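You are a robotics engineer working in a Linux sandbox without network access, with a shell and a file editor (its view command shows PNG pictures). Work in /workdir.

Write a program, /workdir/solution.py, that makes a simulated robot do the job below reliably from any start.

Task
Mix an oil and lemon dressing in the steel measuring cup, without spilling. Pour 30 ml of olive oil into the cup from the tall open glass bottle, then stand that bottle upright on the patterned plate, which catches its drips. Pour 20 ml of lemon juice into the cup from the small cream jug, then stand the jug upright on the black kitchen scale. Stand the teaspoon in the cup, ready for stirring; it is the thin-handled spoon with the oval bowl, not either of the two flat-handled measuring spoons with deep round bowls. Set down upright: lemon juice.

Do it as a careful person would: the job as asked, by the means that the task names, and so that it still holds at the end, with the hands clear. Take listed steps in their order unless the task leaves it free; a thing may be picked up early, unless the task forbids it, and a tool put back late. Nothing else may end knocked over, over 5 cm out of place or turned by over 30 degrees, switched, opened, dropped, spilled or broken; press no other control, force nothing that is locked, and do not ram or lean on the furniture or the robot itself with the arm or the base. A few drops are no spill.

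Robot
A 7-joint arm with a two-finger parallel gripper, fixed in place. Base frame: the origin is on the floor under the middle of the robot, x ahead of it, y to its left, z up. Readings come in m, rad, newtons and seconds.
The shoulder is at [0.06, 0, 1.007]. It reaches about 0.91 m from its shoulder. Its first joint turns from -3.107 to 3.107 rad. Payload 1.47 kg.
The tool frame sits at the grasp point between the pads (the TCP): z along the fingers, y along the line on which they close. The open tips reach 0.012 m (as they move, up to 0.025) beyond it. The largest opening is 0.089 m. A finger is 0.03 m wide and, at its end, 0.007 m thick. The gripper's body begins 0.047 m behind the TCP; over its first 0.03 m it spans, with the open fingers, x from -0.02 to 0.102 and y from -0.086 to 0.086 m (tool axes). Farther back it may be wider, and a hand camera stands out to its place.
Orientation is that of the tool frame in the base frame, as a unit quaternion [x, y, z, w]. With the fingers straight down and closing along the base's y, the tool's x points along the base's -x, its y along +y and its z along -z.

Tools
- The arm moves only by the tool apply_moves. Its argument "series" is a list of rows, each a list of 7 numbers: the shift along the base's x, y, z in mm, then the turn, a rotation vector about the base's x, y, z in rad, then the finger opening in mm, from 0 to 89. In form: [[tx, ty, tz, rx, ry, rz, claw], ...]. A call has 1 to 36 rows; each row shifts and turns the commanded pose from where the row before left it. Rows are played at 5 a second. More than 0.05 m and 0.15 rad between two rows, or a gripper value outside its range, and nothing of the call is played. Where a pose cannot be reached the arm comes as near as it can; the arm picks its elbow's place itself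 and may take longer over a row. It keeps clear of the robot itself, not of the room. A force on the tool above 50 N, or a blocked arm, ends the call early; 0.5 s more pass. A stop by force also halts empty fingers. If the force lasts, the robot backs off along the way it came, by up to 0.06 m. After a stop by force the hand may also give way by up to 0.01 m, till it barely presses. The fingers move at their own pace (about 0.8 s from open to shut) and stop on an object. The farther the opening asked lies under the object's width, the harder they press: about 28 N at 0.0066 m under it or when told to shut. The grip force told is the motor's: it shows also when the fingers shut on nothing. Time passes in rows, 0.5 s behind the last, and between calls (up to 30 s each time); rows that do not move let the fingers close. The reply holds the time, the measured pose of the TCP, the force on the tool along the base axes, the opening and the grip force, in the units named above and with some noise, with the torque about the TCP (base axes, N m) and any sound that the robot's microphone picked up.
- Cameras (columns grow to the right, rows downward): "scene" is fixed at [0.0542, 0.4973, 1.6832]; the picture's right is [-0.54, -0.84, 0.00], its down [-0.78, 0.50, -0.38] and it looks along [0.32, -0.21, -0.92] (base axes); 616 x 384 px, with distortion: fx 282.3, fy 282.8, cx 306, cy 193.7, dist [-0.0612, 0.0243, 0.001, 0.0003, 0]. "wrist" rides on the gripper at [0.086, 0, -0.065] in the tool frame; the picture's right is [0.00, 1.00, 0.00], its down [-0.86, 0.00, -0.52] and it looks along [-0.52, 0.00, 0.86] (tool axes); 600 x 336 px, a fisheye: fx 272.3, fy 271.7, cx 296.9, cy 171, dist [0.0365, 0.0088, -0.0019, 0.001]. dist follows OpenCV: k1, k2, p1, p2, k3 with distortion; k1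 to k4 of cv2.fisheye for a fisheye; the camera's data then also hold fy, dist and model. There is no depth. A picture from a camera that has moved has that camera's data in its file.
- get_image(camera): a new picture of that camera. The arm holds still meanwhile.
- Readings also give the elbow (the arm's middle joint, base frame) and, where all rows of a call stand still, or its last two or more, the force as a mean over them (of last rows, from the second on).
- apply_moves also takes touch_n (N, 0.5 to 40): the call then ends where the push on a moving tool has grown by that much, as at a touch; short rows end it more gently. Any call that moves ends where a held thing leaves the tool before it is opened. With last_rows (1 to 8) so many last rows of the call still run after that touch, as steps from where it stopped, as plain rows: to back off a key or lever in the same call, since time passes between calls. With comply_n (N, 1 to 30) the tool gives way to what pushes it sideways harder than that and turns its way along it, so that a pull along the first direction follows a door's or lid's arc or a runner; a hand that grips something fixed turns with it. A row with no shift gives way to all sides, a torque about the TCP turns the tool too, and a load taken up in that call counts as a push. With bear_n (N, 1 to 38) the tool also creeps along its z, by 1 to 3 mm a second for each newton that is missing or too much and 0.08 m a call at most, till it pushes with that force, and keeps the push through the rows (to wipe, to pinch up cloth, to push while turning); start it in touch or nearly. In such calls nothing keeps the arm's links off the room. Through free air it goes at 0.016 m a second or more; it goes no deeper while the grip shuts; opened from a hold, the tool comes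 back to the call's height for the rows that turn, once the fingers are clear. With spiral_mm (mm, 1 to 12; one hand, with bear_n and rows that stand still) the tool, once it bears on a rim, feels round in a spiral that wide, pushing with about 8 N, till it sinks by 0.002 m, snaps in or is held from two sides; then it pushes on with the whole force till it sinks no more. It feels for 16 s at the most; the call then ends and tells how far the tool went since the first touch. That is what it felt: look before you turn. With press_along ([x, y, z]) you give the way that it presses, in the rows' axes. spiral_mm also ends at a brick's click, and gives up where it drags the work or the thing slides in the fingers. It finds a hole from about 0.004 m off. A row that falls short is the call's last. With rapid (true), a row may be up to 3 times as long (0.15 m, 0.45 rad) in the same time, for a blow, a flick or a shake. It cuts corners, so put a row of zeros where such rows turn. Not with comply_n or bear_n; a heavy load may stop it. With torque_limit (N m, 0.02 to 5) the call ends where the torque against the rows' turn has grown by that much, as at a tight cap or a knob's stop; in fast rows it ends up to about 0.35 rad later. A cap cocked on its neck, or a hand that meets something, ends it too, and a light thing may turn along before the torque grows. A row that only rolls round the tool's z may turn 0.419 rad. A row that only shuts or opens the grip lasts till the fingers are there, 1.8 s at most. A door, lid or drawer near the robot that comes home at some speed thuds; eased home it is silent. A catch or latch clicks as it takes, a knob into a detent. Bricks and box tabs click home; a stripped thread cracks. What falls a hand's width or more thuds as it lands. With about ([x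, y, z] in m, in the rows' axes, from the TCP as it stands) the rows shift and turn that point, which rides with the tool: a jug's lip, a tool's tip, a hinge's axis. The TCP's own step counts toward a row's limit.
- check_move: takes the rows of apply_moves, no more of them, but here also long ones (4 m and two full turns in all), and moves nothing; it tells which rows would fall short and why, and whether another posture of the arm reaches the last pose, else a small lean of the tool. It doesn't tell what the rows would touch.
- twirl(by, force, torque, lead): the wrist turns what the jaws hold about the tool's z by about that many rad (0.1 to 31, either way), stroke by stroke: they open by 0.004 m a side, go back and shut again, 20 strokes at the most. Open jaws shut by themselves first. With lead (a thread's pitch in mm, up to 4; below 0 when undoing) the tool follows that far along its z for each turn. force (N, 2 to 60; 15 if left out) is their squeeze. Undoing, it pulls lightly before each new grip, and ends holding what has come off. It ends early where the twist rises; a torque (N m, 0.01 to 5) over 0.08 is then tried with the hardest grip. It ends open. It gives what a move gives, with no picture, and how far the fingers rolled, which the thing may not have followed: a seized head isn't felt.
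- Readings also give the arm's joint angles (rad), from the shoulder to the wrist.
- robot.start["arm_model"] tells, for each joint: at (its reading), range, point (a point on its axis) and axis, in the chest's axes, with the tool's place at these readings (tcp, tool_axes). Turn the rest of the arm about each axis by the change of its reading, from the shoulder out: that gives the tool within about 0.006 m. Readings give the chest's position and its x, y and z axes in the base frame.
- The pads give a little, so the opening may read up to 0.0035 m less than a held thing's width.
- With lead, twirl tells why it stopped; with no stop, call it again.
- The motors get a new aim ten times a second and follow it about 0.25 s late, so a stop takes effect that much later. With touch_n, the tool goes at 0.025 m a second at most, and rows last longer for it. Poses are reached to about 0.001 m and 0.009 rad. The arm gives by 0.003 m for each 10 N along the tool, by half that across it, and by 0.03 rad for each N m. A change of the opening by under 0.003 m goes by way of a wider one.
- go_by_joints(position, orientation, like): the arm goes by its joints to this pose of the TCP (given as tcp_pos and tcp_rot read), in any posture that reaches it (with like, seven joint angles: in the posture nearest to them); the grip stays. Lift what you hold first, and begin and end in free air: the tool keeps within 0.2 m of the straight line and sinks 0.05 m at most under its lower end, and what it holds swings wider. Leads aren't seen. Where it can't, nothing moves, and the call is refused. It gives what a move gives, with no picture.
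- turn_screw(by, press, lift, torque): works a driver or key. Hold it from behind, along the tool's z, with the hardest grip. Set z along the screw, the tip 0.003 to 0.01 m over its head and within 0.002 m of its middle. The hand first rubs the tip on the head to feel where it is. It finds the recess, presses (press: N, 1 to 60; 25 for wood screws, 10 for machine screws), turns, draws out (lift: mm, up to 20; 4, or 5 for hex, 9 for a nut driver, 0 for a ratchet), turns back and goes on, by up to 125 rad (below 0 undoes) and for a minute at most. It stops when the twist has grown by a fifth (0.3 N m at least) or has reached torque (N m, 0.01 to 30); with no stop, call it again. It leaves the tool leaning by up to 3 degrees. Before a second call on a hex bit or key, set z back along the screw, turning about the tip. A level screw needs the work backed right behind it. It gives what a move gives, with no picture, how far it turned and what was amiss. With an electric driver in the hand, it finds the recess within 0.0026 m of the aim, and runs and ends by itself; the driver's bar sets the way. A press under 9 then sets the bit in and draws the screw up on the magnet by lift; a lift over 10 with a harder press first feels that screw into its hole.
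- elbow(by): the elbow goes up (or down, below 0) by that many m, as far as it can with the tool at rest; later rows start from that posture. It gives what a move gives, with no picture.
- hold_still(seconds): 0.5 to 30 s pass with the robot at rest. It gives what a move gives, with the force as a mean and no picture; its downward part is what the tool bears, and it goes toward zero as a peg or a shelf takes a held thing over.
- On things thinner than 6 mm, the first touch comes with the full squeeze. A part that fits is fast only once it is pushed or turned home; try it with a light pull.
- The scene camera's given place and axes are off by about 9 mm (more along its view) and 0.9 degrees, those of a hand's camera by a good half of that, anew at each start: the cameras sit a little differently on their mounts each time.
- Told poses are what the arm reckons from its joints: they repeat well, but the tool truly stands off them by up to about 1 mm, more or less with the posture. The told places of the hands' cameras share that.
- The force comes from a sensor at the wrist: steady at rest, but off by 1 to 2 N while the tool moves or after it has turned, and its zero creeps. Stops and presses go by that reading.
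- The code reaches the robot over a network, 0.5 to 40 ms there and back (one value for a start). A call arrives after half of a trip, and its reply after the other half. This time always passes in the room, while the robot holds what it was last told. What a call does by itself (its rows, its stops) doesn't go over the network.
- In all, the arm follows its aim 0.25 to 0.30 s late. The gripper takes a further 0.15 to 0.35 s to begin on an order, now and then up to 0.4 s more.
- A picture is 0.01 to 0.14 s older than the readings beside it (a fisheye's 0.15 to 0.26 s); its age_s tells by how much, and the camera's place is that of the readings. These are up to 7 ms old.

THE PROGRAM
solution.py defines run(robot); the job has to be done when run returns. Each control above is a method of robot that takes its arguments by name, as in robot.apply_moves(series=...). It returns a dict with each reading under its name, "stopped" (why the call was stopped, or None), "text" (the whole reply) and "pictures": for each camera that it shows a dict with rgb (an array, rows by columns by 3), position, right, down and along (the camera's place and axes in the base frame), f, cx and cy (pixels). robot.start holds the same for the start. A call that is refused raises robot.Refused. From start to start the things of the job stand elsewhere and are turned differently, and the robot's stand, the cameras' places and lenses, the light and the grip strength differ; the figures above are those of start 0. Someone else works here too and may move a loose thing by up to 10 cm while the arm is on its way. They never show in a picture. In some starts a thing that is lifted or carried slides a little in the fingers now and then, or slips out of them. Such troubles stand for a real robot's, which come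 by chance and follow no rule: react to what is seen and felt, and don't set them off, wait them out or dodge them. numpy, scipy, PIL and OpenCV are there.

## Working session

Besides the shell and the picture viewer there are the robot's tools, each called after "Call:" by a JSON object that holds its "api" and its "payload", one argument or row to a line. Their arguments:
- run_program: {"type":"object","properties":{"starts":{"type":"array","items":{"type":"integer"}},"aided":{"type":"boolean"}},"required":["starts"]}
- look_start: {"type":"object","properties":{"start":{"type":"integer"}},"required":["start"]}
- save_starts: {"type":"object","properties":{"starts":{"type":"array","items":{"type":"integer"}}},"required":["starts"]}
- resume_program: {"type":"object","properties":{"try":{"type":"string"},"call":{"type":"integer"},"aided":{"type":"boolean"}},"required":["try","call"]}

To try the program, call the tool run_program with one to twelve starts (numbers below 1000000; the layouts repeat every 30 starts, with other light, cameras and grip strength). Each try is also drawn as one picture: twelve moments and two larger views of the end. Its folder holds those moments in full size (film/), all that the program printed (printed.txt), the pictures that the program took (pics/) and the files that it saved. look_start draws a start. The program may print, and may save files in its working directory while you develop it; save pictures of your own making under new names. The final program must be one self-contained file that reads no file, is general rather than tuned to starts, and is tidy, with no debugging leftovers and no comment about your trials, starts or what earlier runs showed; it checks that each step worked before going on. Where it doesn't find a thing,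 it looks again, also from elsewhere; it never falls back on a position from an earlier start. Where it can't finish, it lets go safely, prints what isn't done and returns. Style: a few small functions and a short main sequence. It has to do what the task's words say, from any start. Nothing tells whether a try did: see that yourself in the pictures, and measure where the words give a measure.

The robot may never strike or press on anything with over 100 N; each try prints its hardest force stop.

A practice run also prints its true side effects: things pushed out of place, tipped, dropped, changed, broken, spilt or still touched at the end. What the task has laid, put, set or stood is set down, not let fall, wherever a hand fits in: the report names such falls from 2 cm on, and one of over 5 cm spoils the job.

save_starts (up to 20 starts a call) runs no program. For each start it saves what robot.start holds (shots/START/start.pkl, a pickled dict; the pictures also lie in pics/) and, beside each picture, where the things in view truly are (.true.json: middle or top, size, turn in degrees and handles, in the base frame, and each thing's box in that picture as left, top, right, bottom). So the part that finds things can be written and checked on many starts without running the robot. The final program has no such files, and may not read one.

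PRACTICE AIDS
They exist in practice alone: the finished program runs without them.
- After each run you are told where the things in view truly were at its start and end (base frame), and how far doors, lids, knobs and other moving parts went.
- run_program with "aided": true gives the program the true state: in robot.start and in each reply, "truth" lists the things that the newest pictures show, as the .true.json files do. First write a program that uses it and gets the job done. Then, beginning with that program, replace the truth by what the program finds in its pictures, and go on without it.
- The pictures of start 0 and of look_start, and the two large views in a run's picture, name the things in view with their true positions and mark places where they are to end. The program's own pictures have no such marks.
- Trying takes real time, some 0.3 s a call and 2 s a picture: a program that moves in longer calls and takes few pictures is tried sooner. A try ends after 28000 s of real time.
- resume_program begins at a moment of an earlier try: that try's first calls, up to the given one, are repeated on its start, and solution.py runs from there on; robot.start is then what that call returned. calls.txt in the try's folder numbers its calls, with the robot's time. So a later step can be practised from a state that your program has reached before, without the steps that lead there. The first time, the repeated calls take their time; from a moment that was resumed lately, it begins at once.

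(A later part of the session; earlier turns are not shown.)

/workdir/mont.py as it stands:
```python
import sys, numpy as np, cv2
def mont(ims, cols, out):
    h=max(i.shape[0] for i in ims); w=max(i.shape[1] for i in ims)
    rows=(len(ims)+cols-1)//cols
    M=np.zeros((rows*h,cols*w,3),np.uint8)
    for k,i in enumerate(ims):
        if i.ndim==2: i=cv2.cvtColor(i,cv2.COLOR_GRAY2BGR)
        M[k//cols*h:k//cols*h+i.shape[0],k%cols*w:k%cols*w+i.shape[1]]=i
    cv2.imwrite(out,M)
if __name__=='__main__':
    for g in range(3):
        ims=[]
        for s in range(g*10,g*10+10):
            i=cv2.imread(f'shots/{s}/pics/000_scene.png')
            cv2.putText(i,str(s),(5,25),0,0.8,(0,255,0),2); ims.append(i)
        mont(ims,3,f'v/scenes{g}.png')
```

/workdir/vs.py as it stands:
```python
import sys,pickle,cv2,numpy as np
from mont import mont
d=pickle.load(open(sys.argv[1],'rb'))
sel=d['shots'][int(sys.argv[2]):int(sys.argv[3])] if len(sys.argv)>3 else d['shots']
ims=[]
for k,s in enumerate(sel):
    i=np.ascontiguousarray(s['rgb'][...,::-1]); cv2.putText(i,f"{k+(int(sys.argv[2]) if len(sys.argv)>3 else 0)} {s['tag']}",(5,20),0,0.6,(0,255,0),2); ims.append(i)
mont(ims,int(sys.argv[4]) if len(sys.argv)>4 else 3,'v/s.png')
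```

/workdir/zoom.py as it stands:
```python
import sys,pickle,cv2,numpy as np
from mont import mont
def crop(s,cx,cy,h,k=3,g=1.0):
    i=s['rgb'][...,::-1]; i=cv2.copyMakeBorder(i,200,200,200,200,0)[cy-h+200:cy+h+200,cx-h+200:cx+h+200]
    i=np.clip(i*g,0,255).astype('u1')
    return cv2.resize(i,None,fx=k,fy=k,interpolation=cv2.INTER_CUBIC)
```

Call:
{"api": "run_program", "payload": {
  "starts": [1],
  "aided": true
}}

```text
start 1: the program ran to its end; ended at 198 s after 137 calls; force stops 0; side effects: none; picture: runs/007_start1/film.png
truly, at the start (base frame, m): olive oil bottle middle [0.326, -0.327, 1.034], turned -133.0 degrees; steel measuring cup middle [0.327, -0.178, 0.932], turned 1.0 degrees; salad plate middle [0.549, 0.263, 0.911], turned 4.0 degrees; lemon juice jug middle [0.306, 0.062, 0.95], turned 167.0 degrees; kitchen scale pan top [0.751, 0.0, 0.918], turned -90.0 degrees; teaspoon middle [0.557, -0.203, 0.907], turned 17.0 degrees; big measuring spoon middle [0.438, -0.048, 0.909], turned -90.0 degrees
truly, at the end (base frame, m): olive oil bottle middle [0.55, 0.259, 1.039], turned -66.0 degrees; steel measuring cup middle [0.327, -0.178, 0.932], turned 1.0 degrees; salad plate middle [0.549, 0.263, 0.911], turned 4.0 degrees; lemon juice jug middle [0.735, 0.003, 0.968], turned -173.0 degrees; kitchen scale pan top [0.751, 0.0, 0.918], turned -90.0 degrees; teaspoon middle [0.557, -0.203, 0.907], turned 17.0 degrees; kitchen scale middle [0.733, 0.0, 0.909], turned -90.0 degrees; kitchen scale tare button middle [0.647, -0.055, 0.919], slid to -0.0 (shut 0.0, open 0.002); small measuring spoon middle [0.498, -0.047, 0.906], turned -90.0 degrees; salt dish middle [0.73, -0.24, 0.923], turned -90.0 degrees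; lid middle [0.92, 0.25, 0.959], turned -85.0 degrees; big measuring spoon middle [0.438, -0.048, 0.909], turned -90.0 degrees; salad box middle [0.92, 0.25, 0.93], turned -85.0 degrees; salt shaker middle [0.863, -0.32, 0.944], turned -90.0 degrees
truly, parts that move: top drawer slides from 0 (shut) to 475 (open) mm: 0 at the start, 0 to 0 on the way, 0 at the end; kitchen scale tare button slides from 0 (shut) to 2 (open) mm: -0 at the start, -0 to -0 on the way, -0 at the end; second drawer slides from 0 (shut) to 475 (open) mm: 0 at the start, 0 to 0 on the way, 0 at the end
]] [0.0417]
78 36.1 [-0.9, -6.4, -9.0] [0.6, -0.07, -0.49] 0.0632 78.10273884161909 [([0.205, -0.227, 0.999], 78)] []

80 47.1 [-0.8, -6.4, -9.0] [0.61, -0.07, -0.47] 0.0632 79.58878979569748 [([0.205, -0.226, 0.995], 80)] []

81 58.4 [-0.9, -6.5, -9.1] [0.62, -0.05, -0.48] 0.0632 80.97154797305582 [([0.204, -0.227, 0.992], 81)] []

82 69.8 [-0.7, -6.6, -8.7] [0.57, -0.07, -0.47] 0.0632 81.84539558313446 [([0.204, -0.227, 0.99], 82)] []

83 81.2 [-1.2, -6.5, -8.7] [0.57, -0.07, -0.52] 0.0632 82.67901165666926 [([0.203, -0.228, 0.988], 83)] []
.52, -8.76]
wrist_torque: [0.57, -0.06, -0.48]
gripper_width: 0.0632
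gripper_force: 28.6
joint angles: [-1.454, 0.473, 0.351, 1.773, 0.113, 2.304, -1.449]
elbow: [0.0989, -0.1739, 1.246]
chest position: [-0.0001, -0.0002, 1.0069]
chest axes: [[1.0, 0.0, 0.0], [0.0, 1.0, 0.0001], [0.0, -0.0001, 1.0]]
None
stopped in row 11: the force on the tool changed by as much as was asked; the commanded pose now lies on the row's line, as far along as the tool got [-0.0008 -0.002  -0.0027] [-0.4, -0.2, -4.4]
jug [1662, 667, 657, 657, 400, 449, 411] room 0.017 free 0.41 cost 1.11 pitch 63 az -52 h 0.041 [ 1.4 -1.  -0.3  2.5 -0.7  1.8  1.9]
[-0.1061  0.0185  0.0507  0.0125  0.0372 -0.0559 -0.0552]
grip 0.0668 27.9 [0.2, -0.5, -1.4]
lift [0.0, -0.6, -4.5] [-0.02, -0.17, 0.09] 0.0668
[{'name': 'lemon juice jug', 'centre': [0.306, 0.063, 1.071], 'size': [0.115, 0.075, 0.1], 'yaw': 167.0, 'tilt': 0, 'foot_top_z': [1.02, 1.121], 'handles': [[0.254, 0.074, 1.084]]}]
inspect 20 [65.449] [0.1503] [[-0.6846 -0.2641  0.6793]] [0.0231]
50 140.1 [-1.1, 1.4, 0.1] [-0.47, -0.23, 0.04] 0.0668 49.7057038094248 [([0.359, -0.093, 1.031], 50)] []

56 150.8 [-0.8, 1.4, 0.2] [-0.51, -0.18, 0.03] 0.0668 56.05041366704048 [([0.359, -0.095, 1.026], 56)] []

62 161.9 [-1.1, 1.3, 0.7] [-0.57, -0.19, -0.02] 0.0668 62.11206567709404 [([0.358, -0.097, 1.034], 62)] []

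68 173.4 [-1.2, 1.1, 0.6] [-0.56, -0.17, -0.03] 0.0668 68.12678408727213 [([0.357, -0.1, 1.041], 68)] []
1.22, 1.14, 0.71]
wrist_torque: [-0.58, -0.19, -0.04]
gripper_width: 0.0668
gripper_force: 26.9
joint angles: [0.922, -1.016, -1.248, 2.07, -0.166, 1.679, 2.075]
elbow: [-0.046, -0.2212, 1.175]
chest position: [-0.0001, -0.0001, 1.0069]
chest axes: [[1.0, 0.0, 0.0], [0.0, 1.0, 0.0], [0.0, 0.0, 1.0]]
None
stopped in row 10: the force on the tool changed by as much as was asked; the commanded pose now lies on the row's line, as far along as the tool got [-0.0013  0.     -0.0001] [0.0, 0.0, -1.8]
```

```bash
cd /workdir; head -12 runs/007_start1/printed.txt | cut -c1-300; python3 vs.py runs/007_start1/e.pkl 0 21 3; cp v/s.png v/s2.png;  python3 vs.py runs/007_start1/e.pkl 21 40 3
```

```text
bottle [674, 397, 384, 482, 32, 368, 266] room 0.023 free 0.50 cost 0.78 pitch 0 az 95 h 0.027 [-1.9  0.6  0.3  1.6  0.9  2.1 -2.3]
[ 0.0112  0.     -0.0129 -0.0019  0.0047  0.0058 -0.0016]
grip 0.0632 28.5 [0.5, -3.9, -6.0]
lift [0.8, -4.5, -12.7] [0.58, -0.59, 0.48] 0.0632
[{'name': 'olive oil bottle', 'centre': [0.326, -0.328, 1.154], 'size': [0.064, 0.064, 0.268], 'yaw': -133.0, 'tilt': 0, 'foot_top_z': [1.02, 1.288]}]
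inspect 7 [54.1005] [0.2035] [[ 0.6859 -0.0783  0.7235]] [0.0417]
78 36.1 [-0.9, -6.4, -9.0] [0.6, -0.07, -0.49] 0.0632 78.10273884161909 [([0.205, -0.227, 0.999], 78)] []

80 47.1 [-0.8, -6.4, -9.0] [0.61, -0.07, -0.47] 0.0632 79.58878979569748 [([0.205, -0.226, 0.995], 80)] []

81 58.4 [-0.9, -6.5, -9.1] [0.62, -0.05, -0.48] 0.0632 80.97154797305582 [([0.204, -0.227, 0.992], 81)] []
```

View /workdir/v/s2.png

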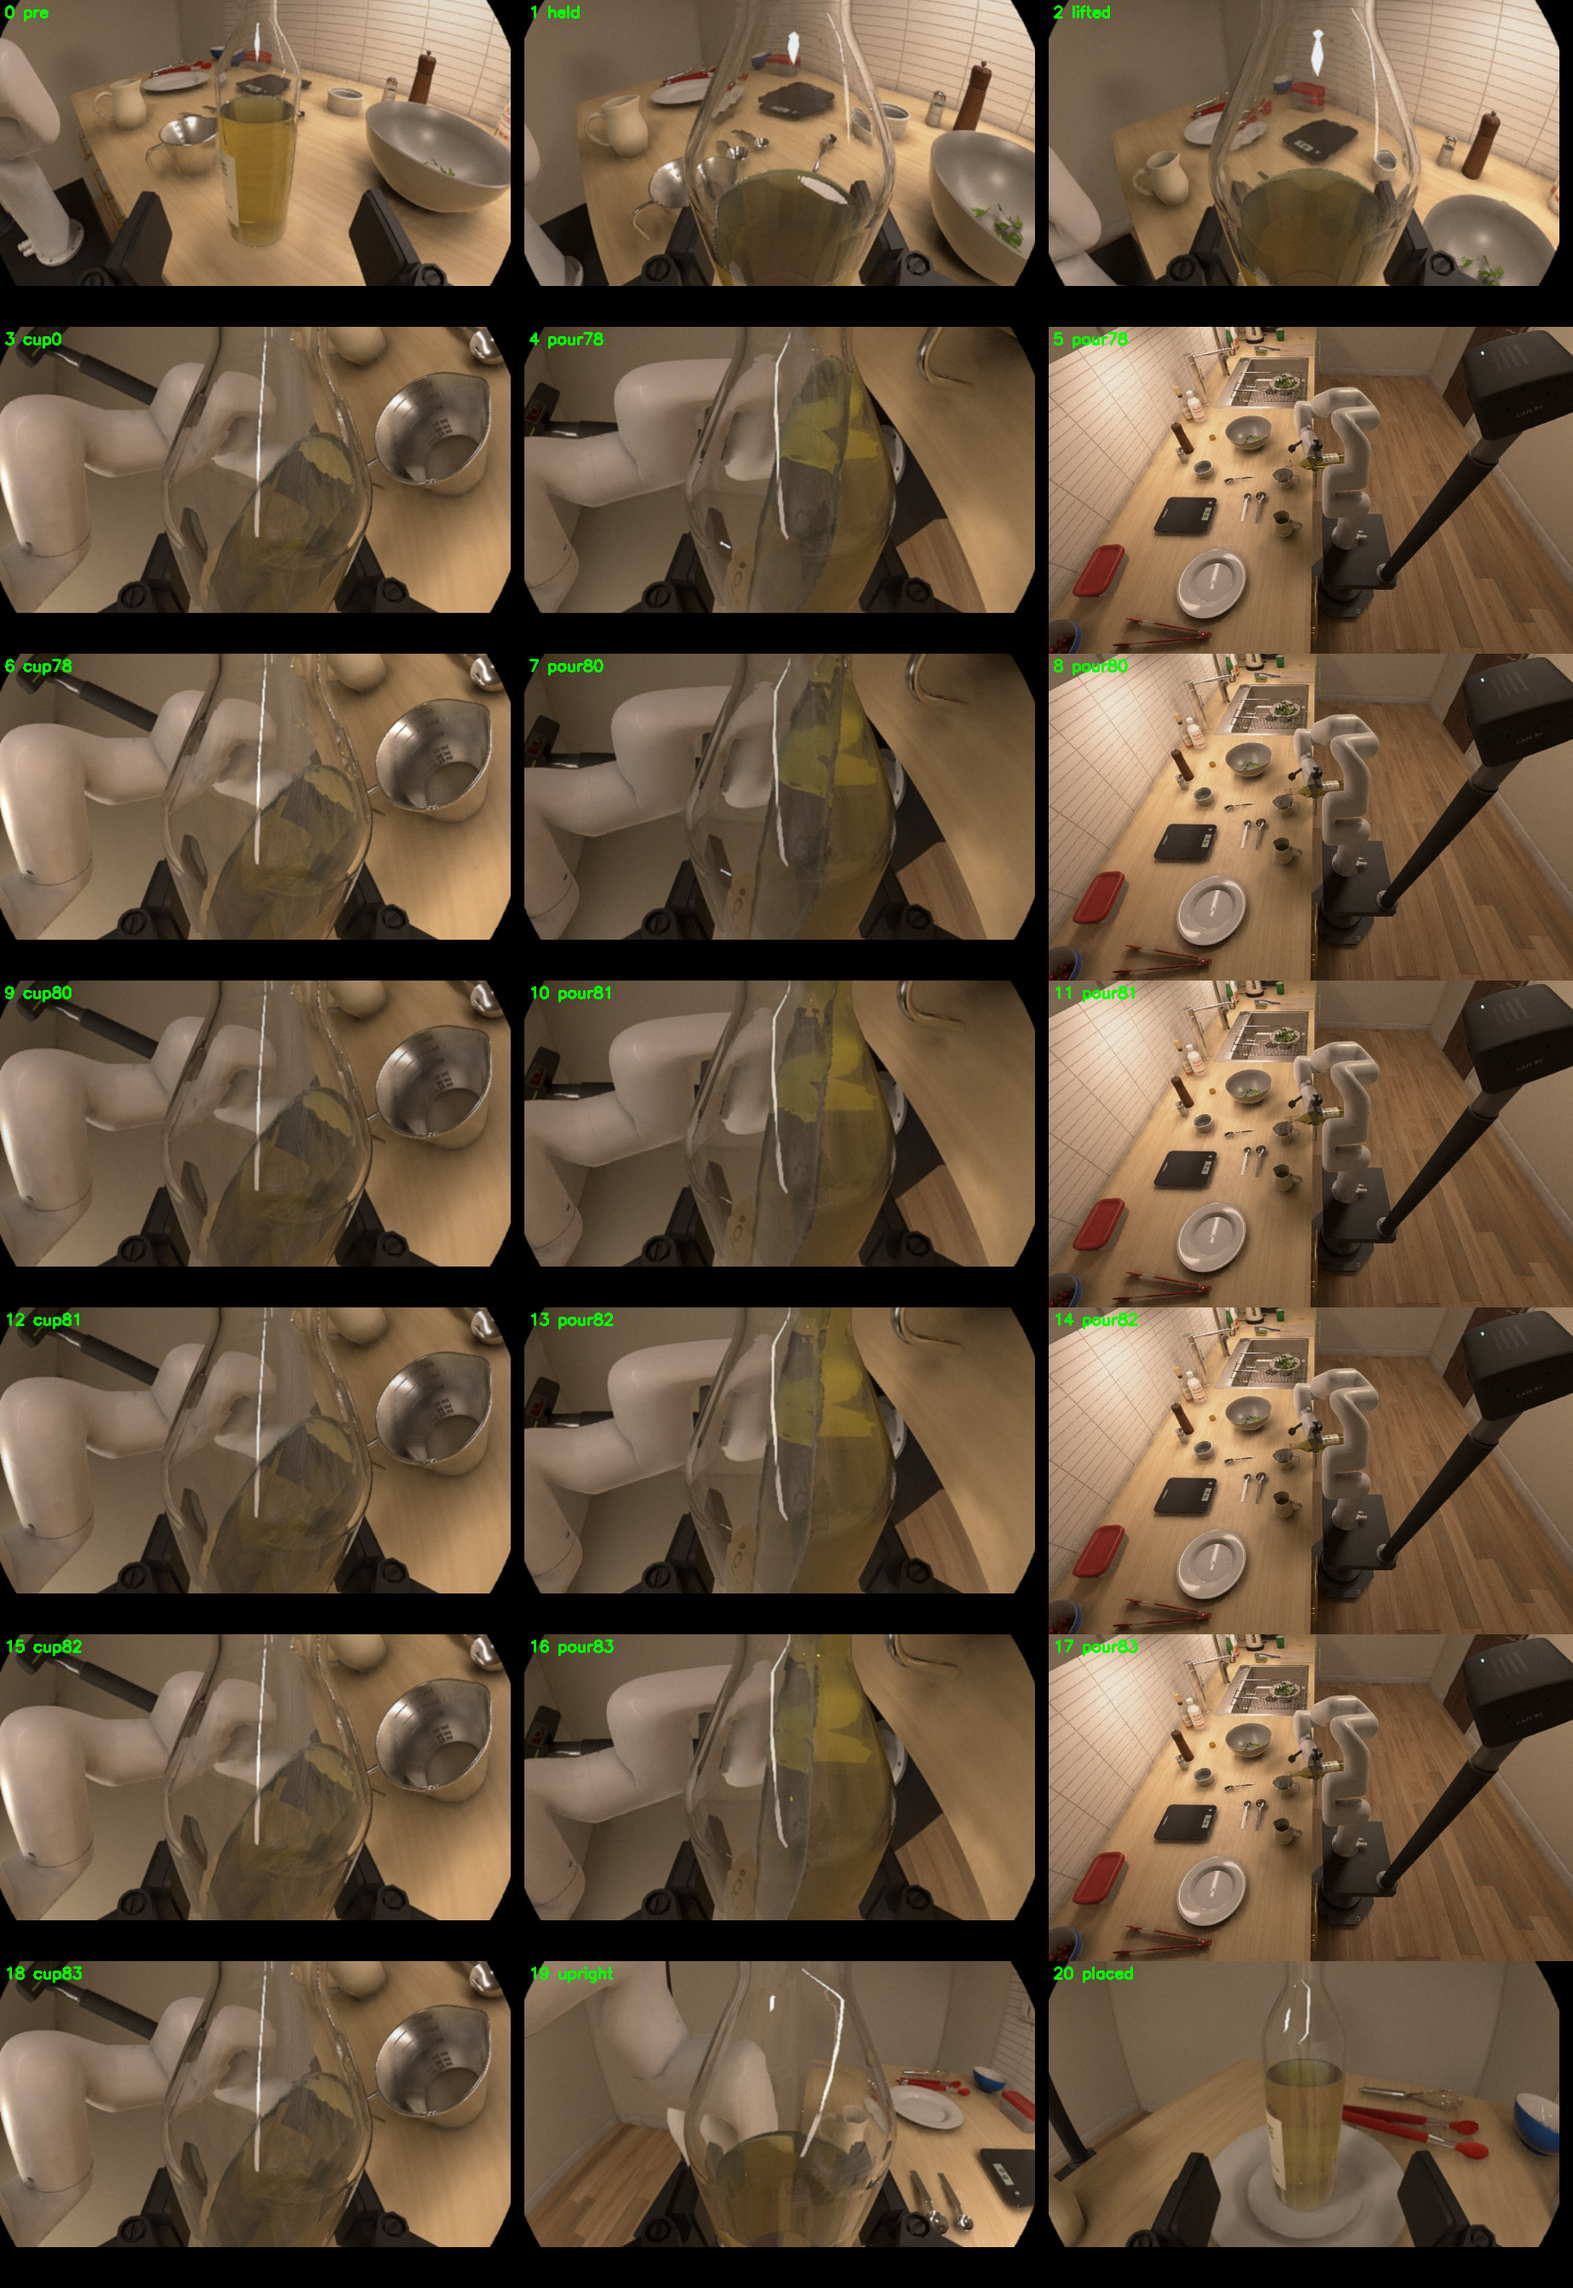

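View /workdir/v/s.png

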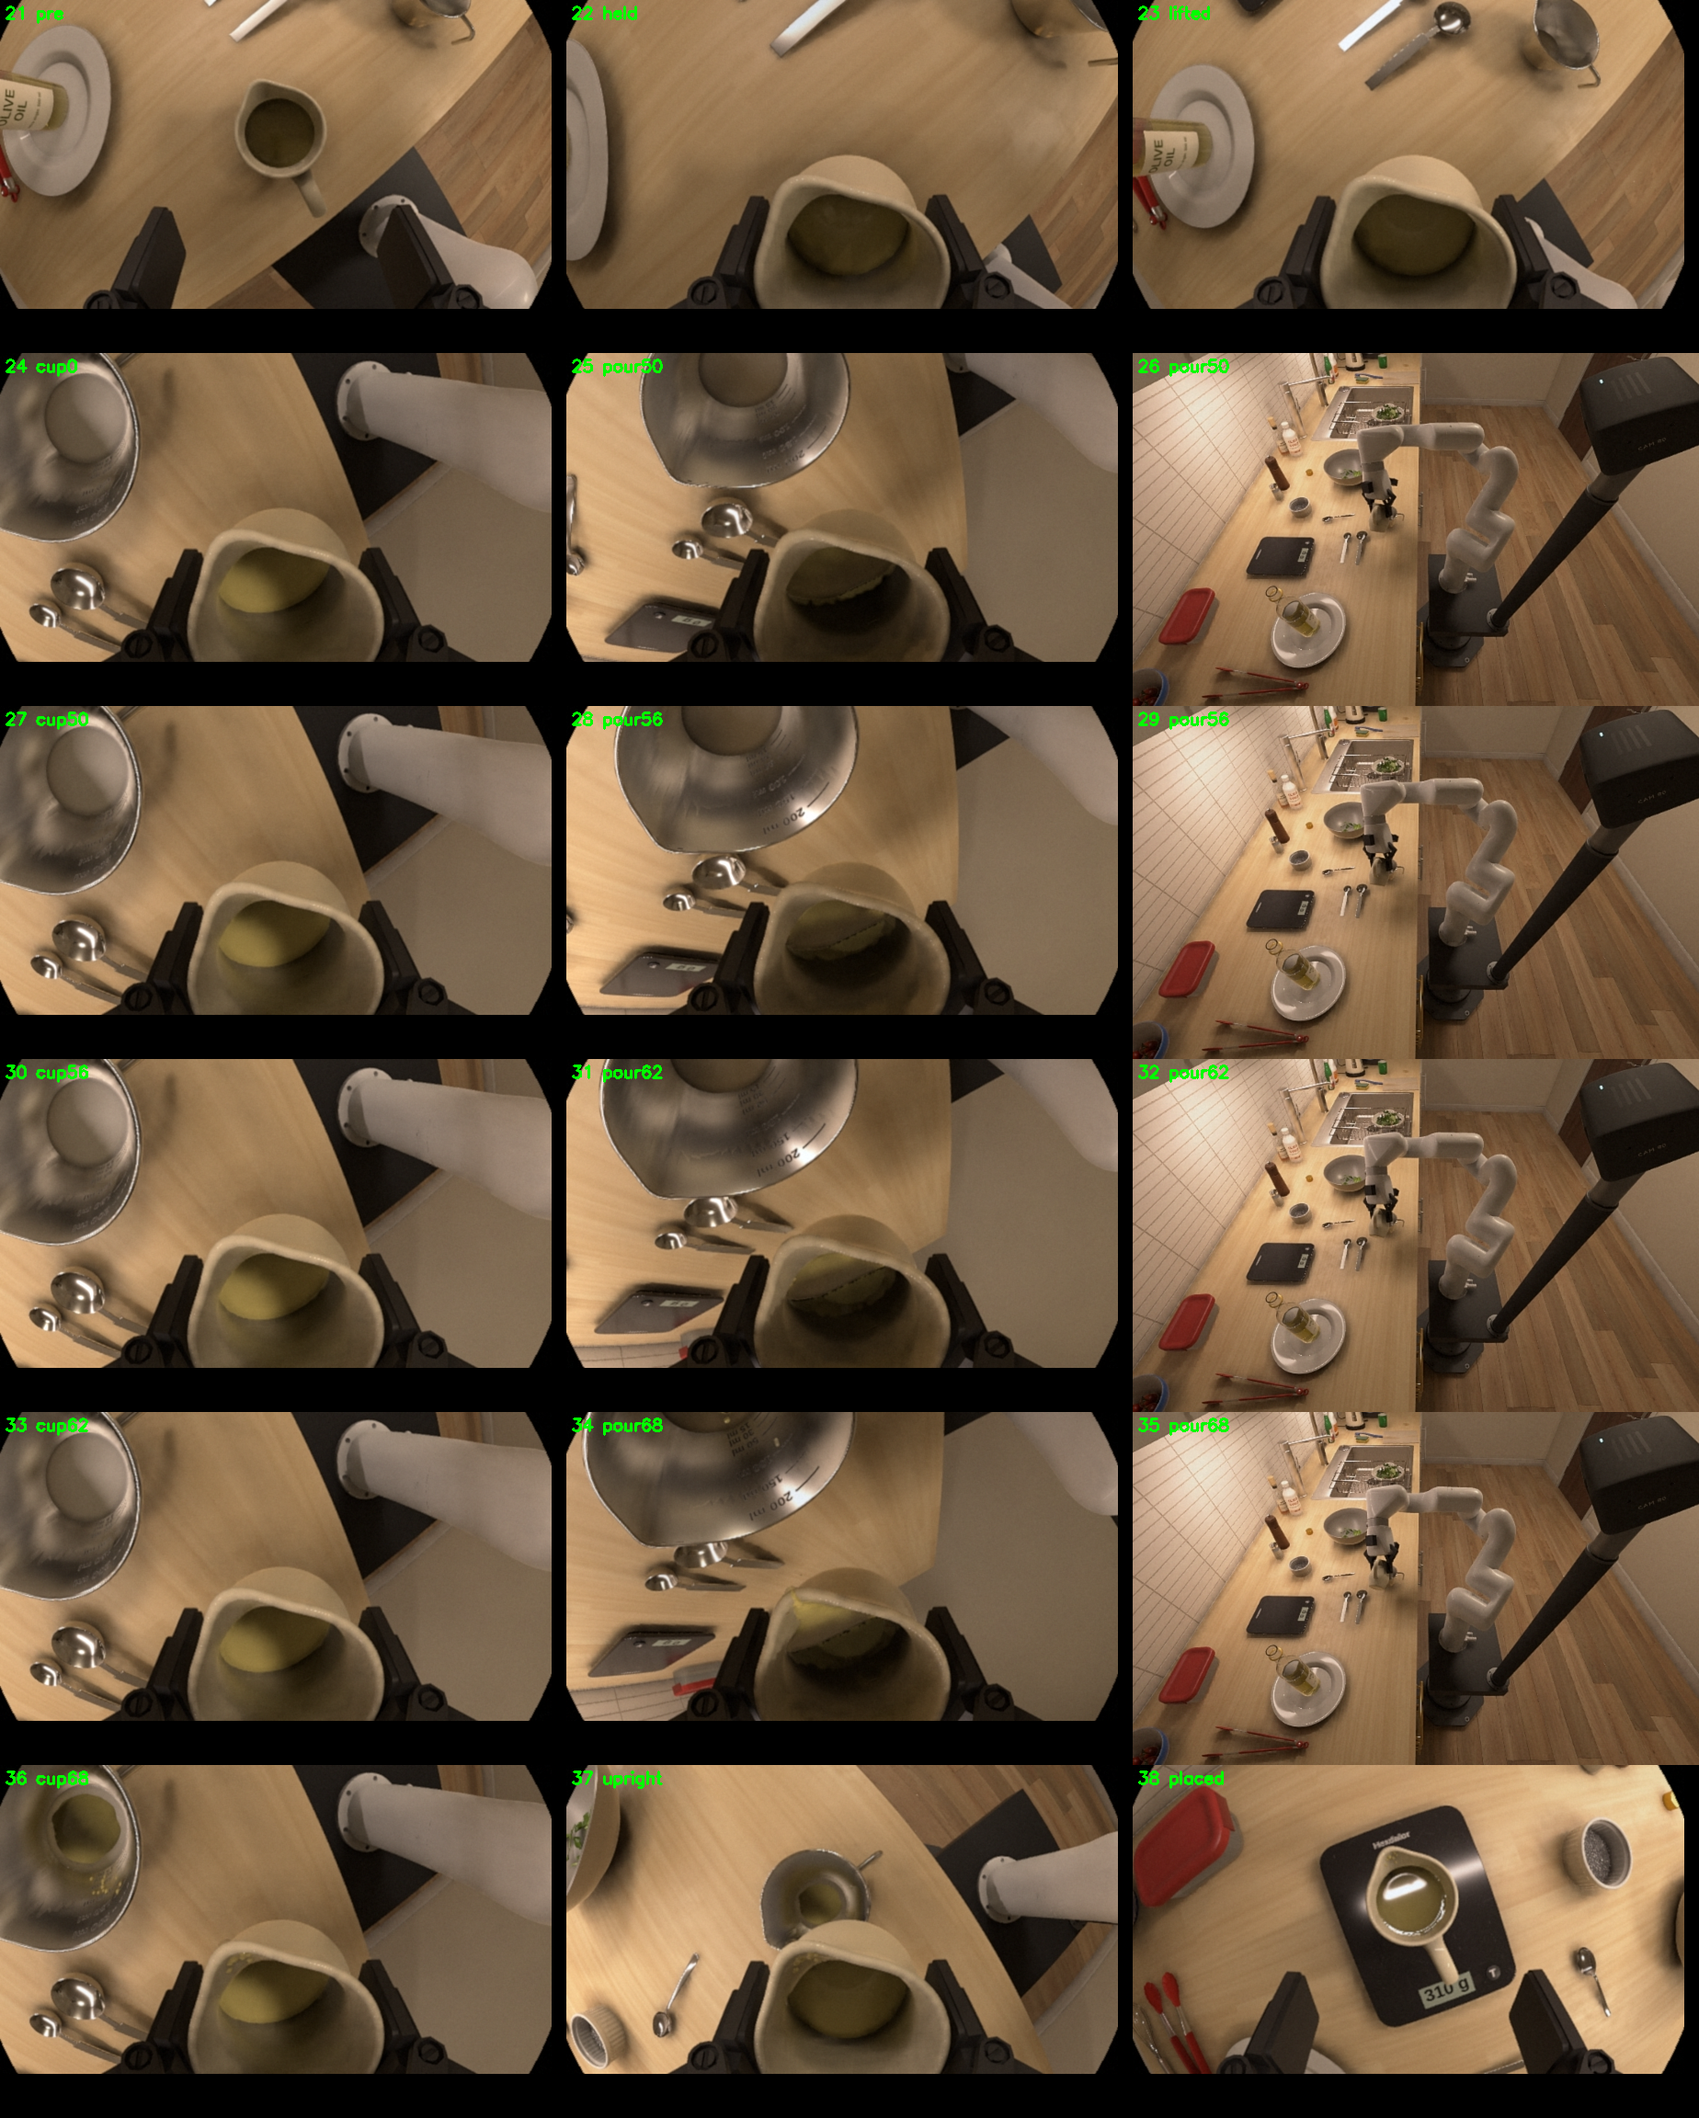

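```bash
cd /workdir
ls -l --time-style=full-iso runs/007_start1/pics | head -8; ls -l --time-style=full-iso runs/007_start1; python3 - <<'E'
from zoom import *
S=pickle.load(open('runs/007_start1/e.pkl','rb'))['shots']
mont([crop(S[34],170,90,100,3,1.3),crop(S[36],100,100,100,3,1.3),crop(S[37],270,150,100,3,1.3),crop(S[18],510,130,100,3,1.3),crop(S[0],300,170,100,3,1.3),crop(S[20],300,170,100,3,1.5)],3,'v/s.png')
E
```

```text
total 11712
-rw-r--r-- 1 agent agent    274 1970-01-01 00:00:00.000000000 +0000 000_scene.json
-rw-r--r-- 1 agent agent 354779 1970-01-01 00:00:00.000000000 +0000 000_scene.png
-rw-r--r-- 1 agent agent    270 1970-01-01 00:00:00.000000000 +0000 000_wrist.json
-rw-r--r-- 1 agent agent 283107 1970-01-01 00:00:00.000000000 +0000 000_wrist.png
-rw-r--r-- 1 agent agent    276 1970-01-01 00:00:00.000000000 +0000 012_wrist.json
-rw-r--r-- 1 agent agent 274827 1970-01-01 00:00:00.000000000 +0000 012_wrist.png
-rw-r--r-- 1 agent agent    276 1970-01-01 00:00:00.000000000 +0000 016_wrist.json
total 27020
-rw-r--r-- 1 agent agent     3026 1970-01-01 00:00:00.000000000 +0000 calls.txt
-rw-r--r-- 1 agent agent 25970567 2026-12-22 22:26:28.901710946 +0000 e.pkl
drwxr-xr-x 2 agent agent     4096 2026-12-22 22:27:02.105712533 +0000 film
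-rw-r--r-- 1 agent agent  1653644 1970-01-01 00:00:00.000000000 +0000 film.png
drwxr-xr-x 2 agent agent     4096 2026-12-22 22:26:28.880845246 +0000 pics
-rw-r--r-- 1 agent agent     2981 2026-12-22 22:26:21.878740932 +0000 printed.txt
-rw-r--r-- 1 agent agent    23097 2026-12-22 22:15:30.997679494 +0000 solution.py
```

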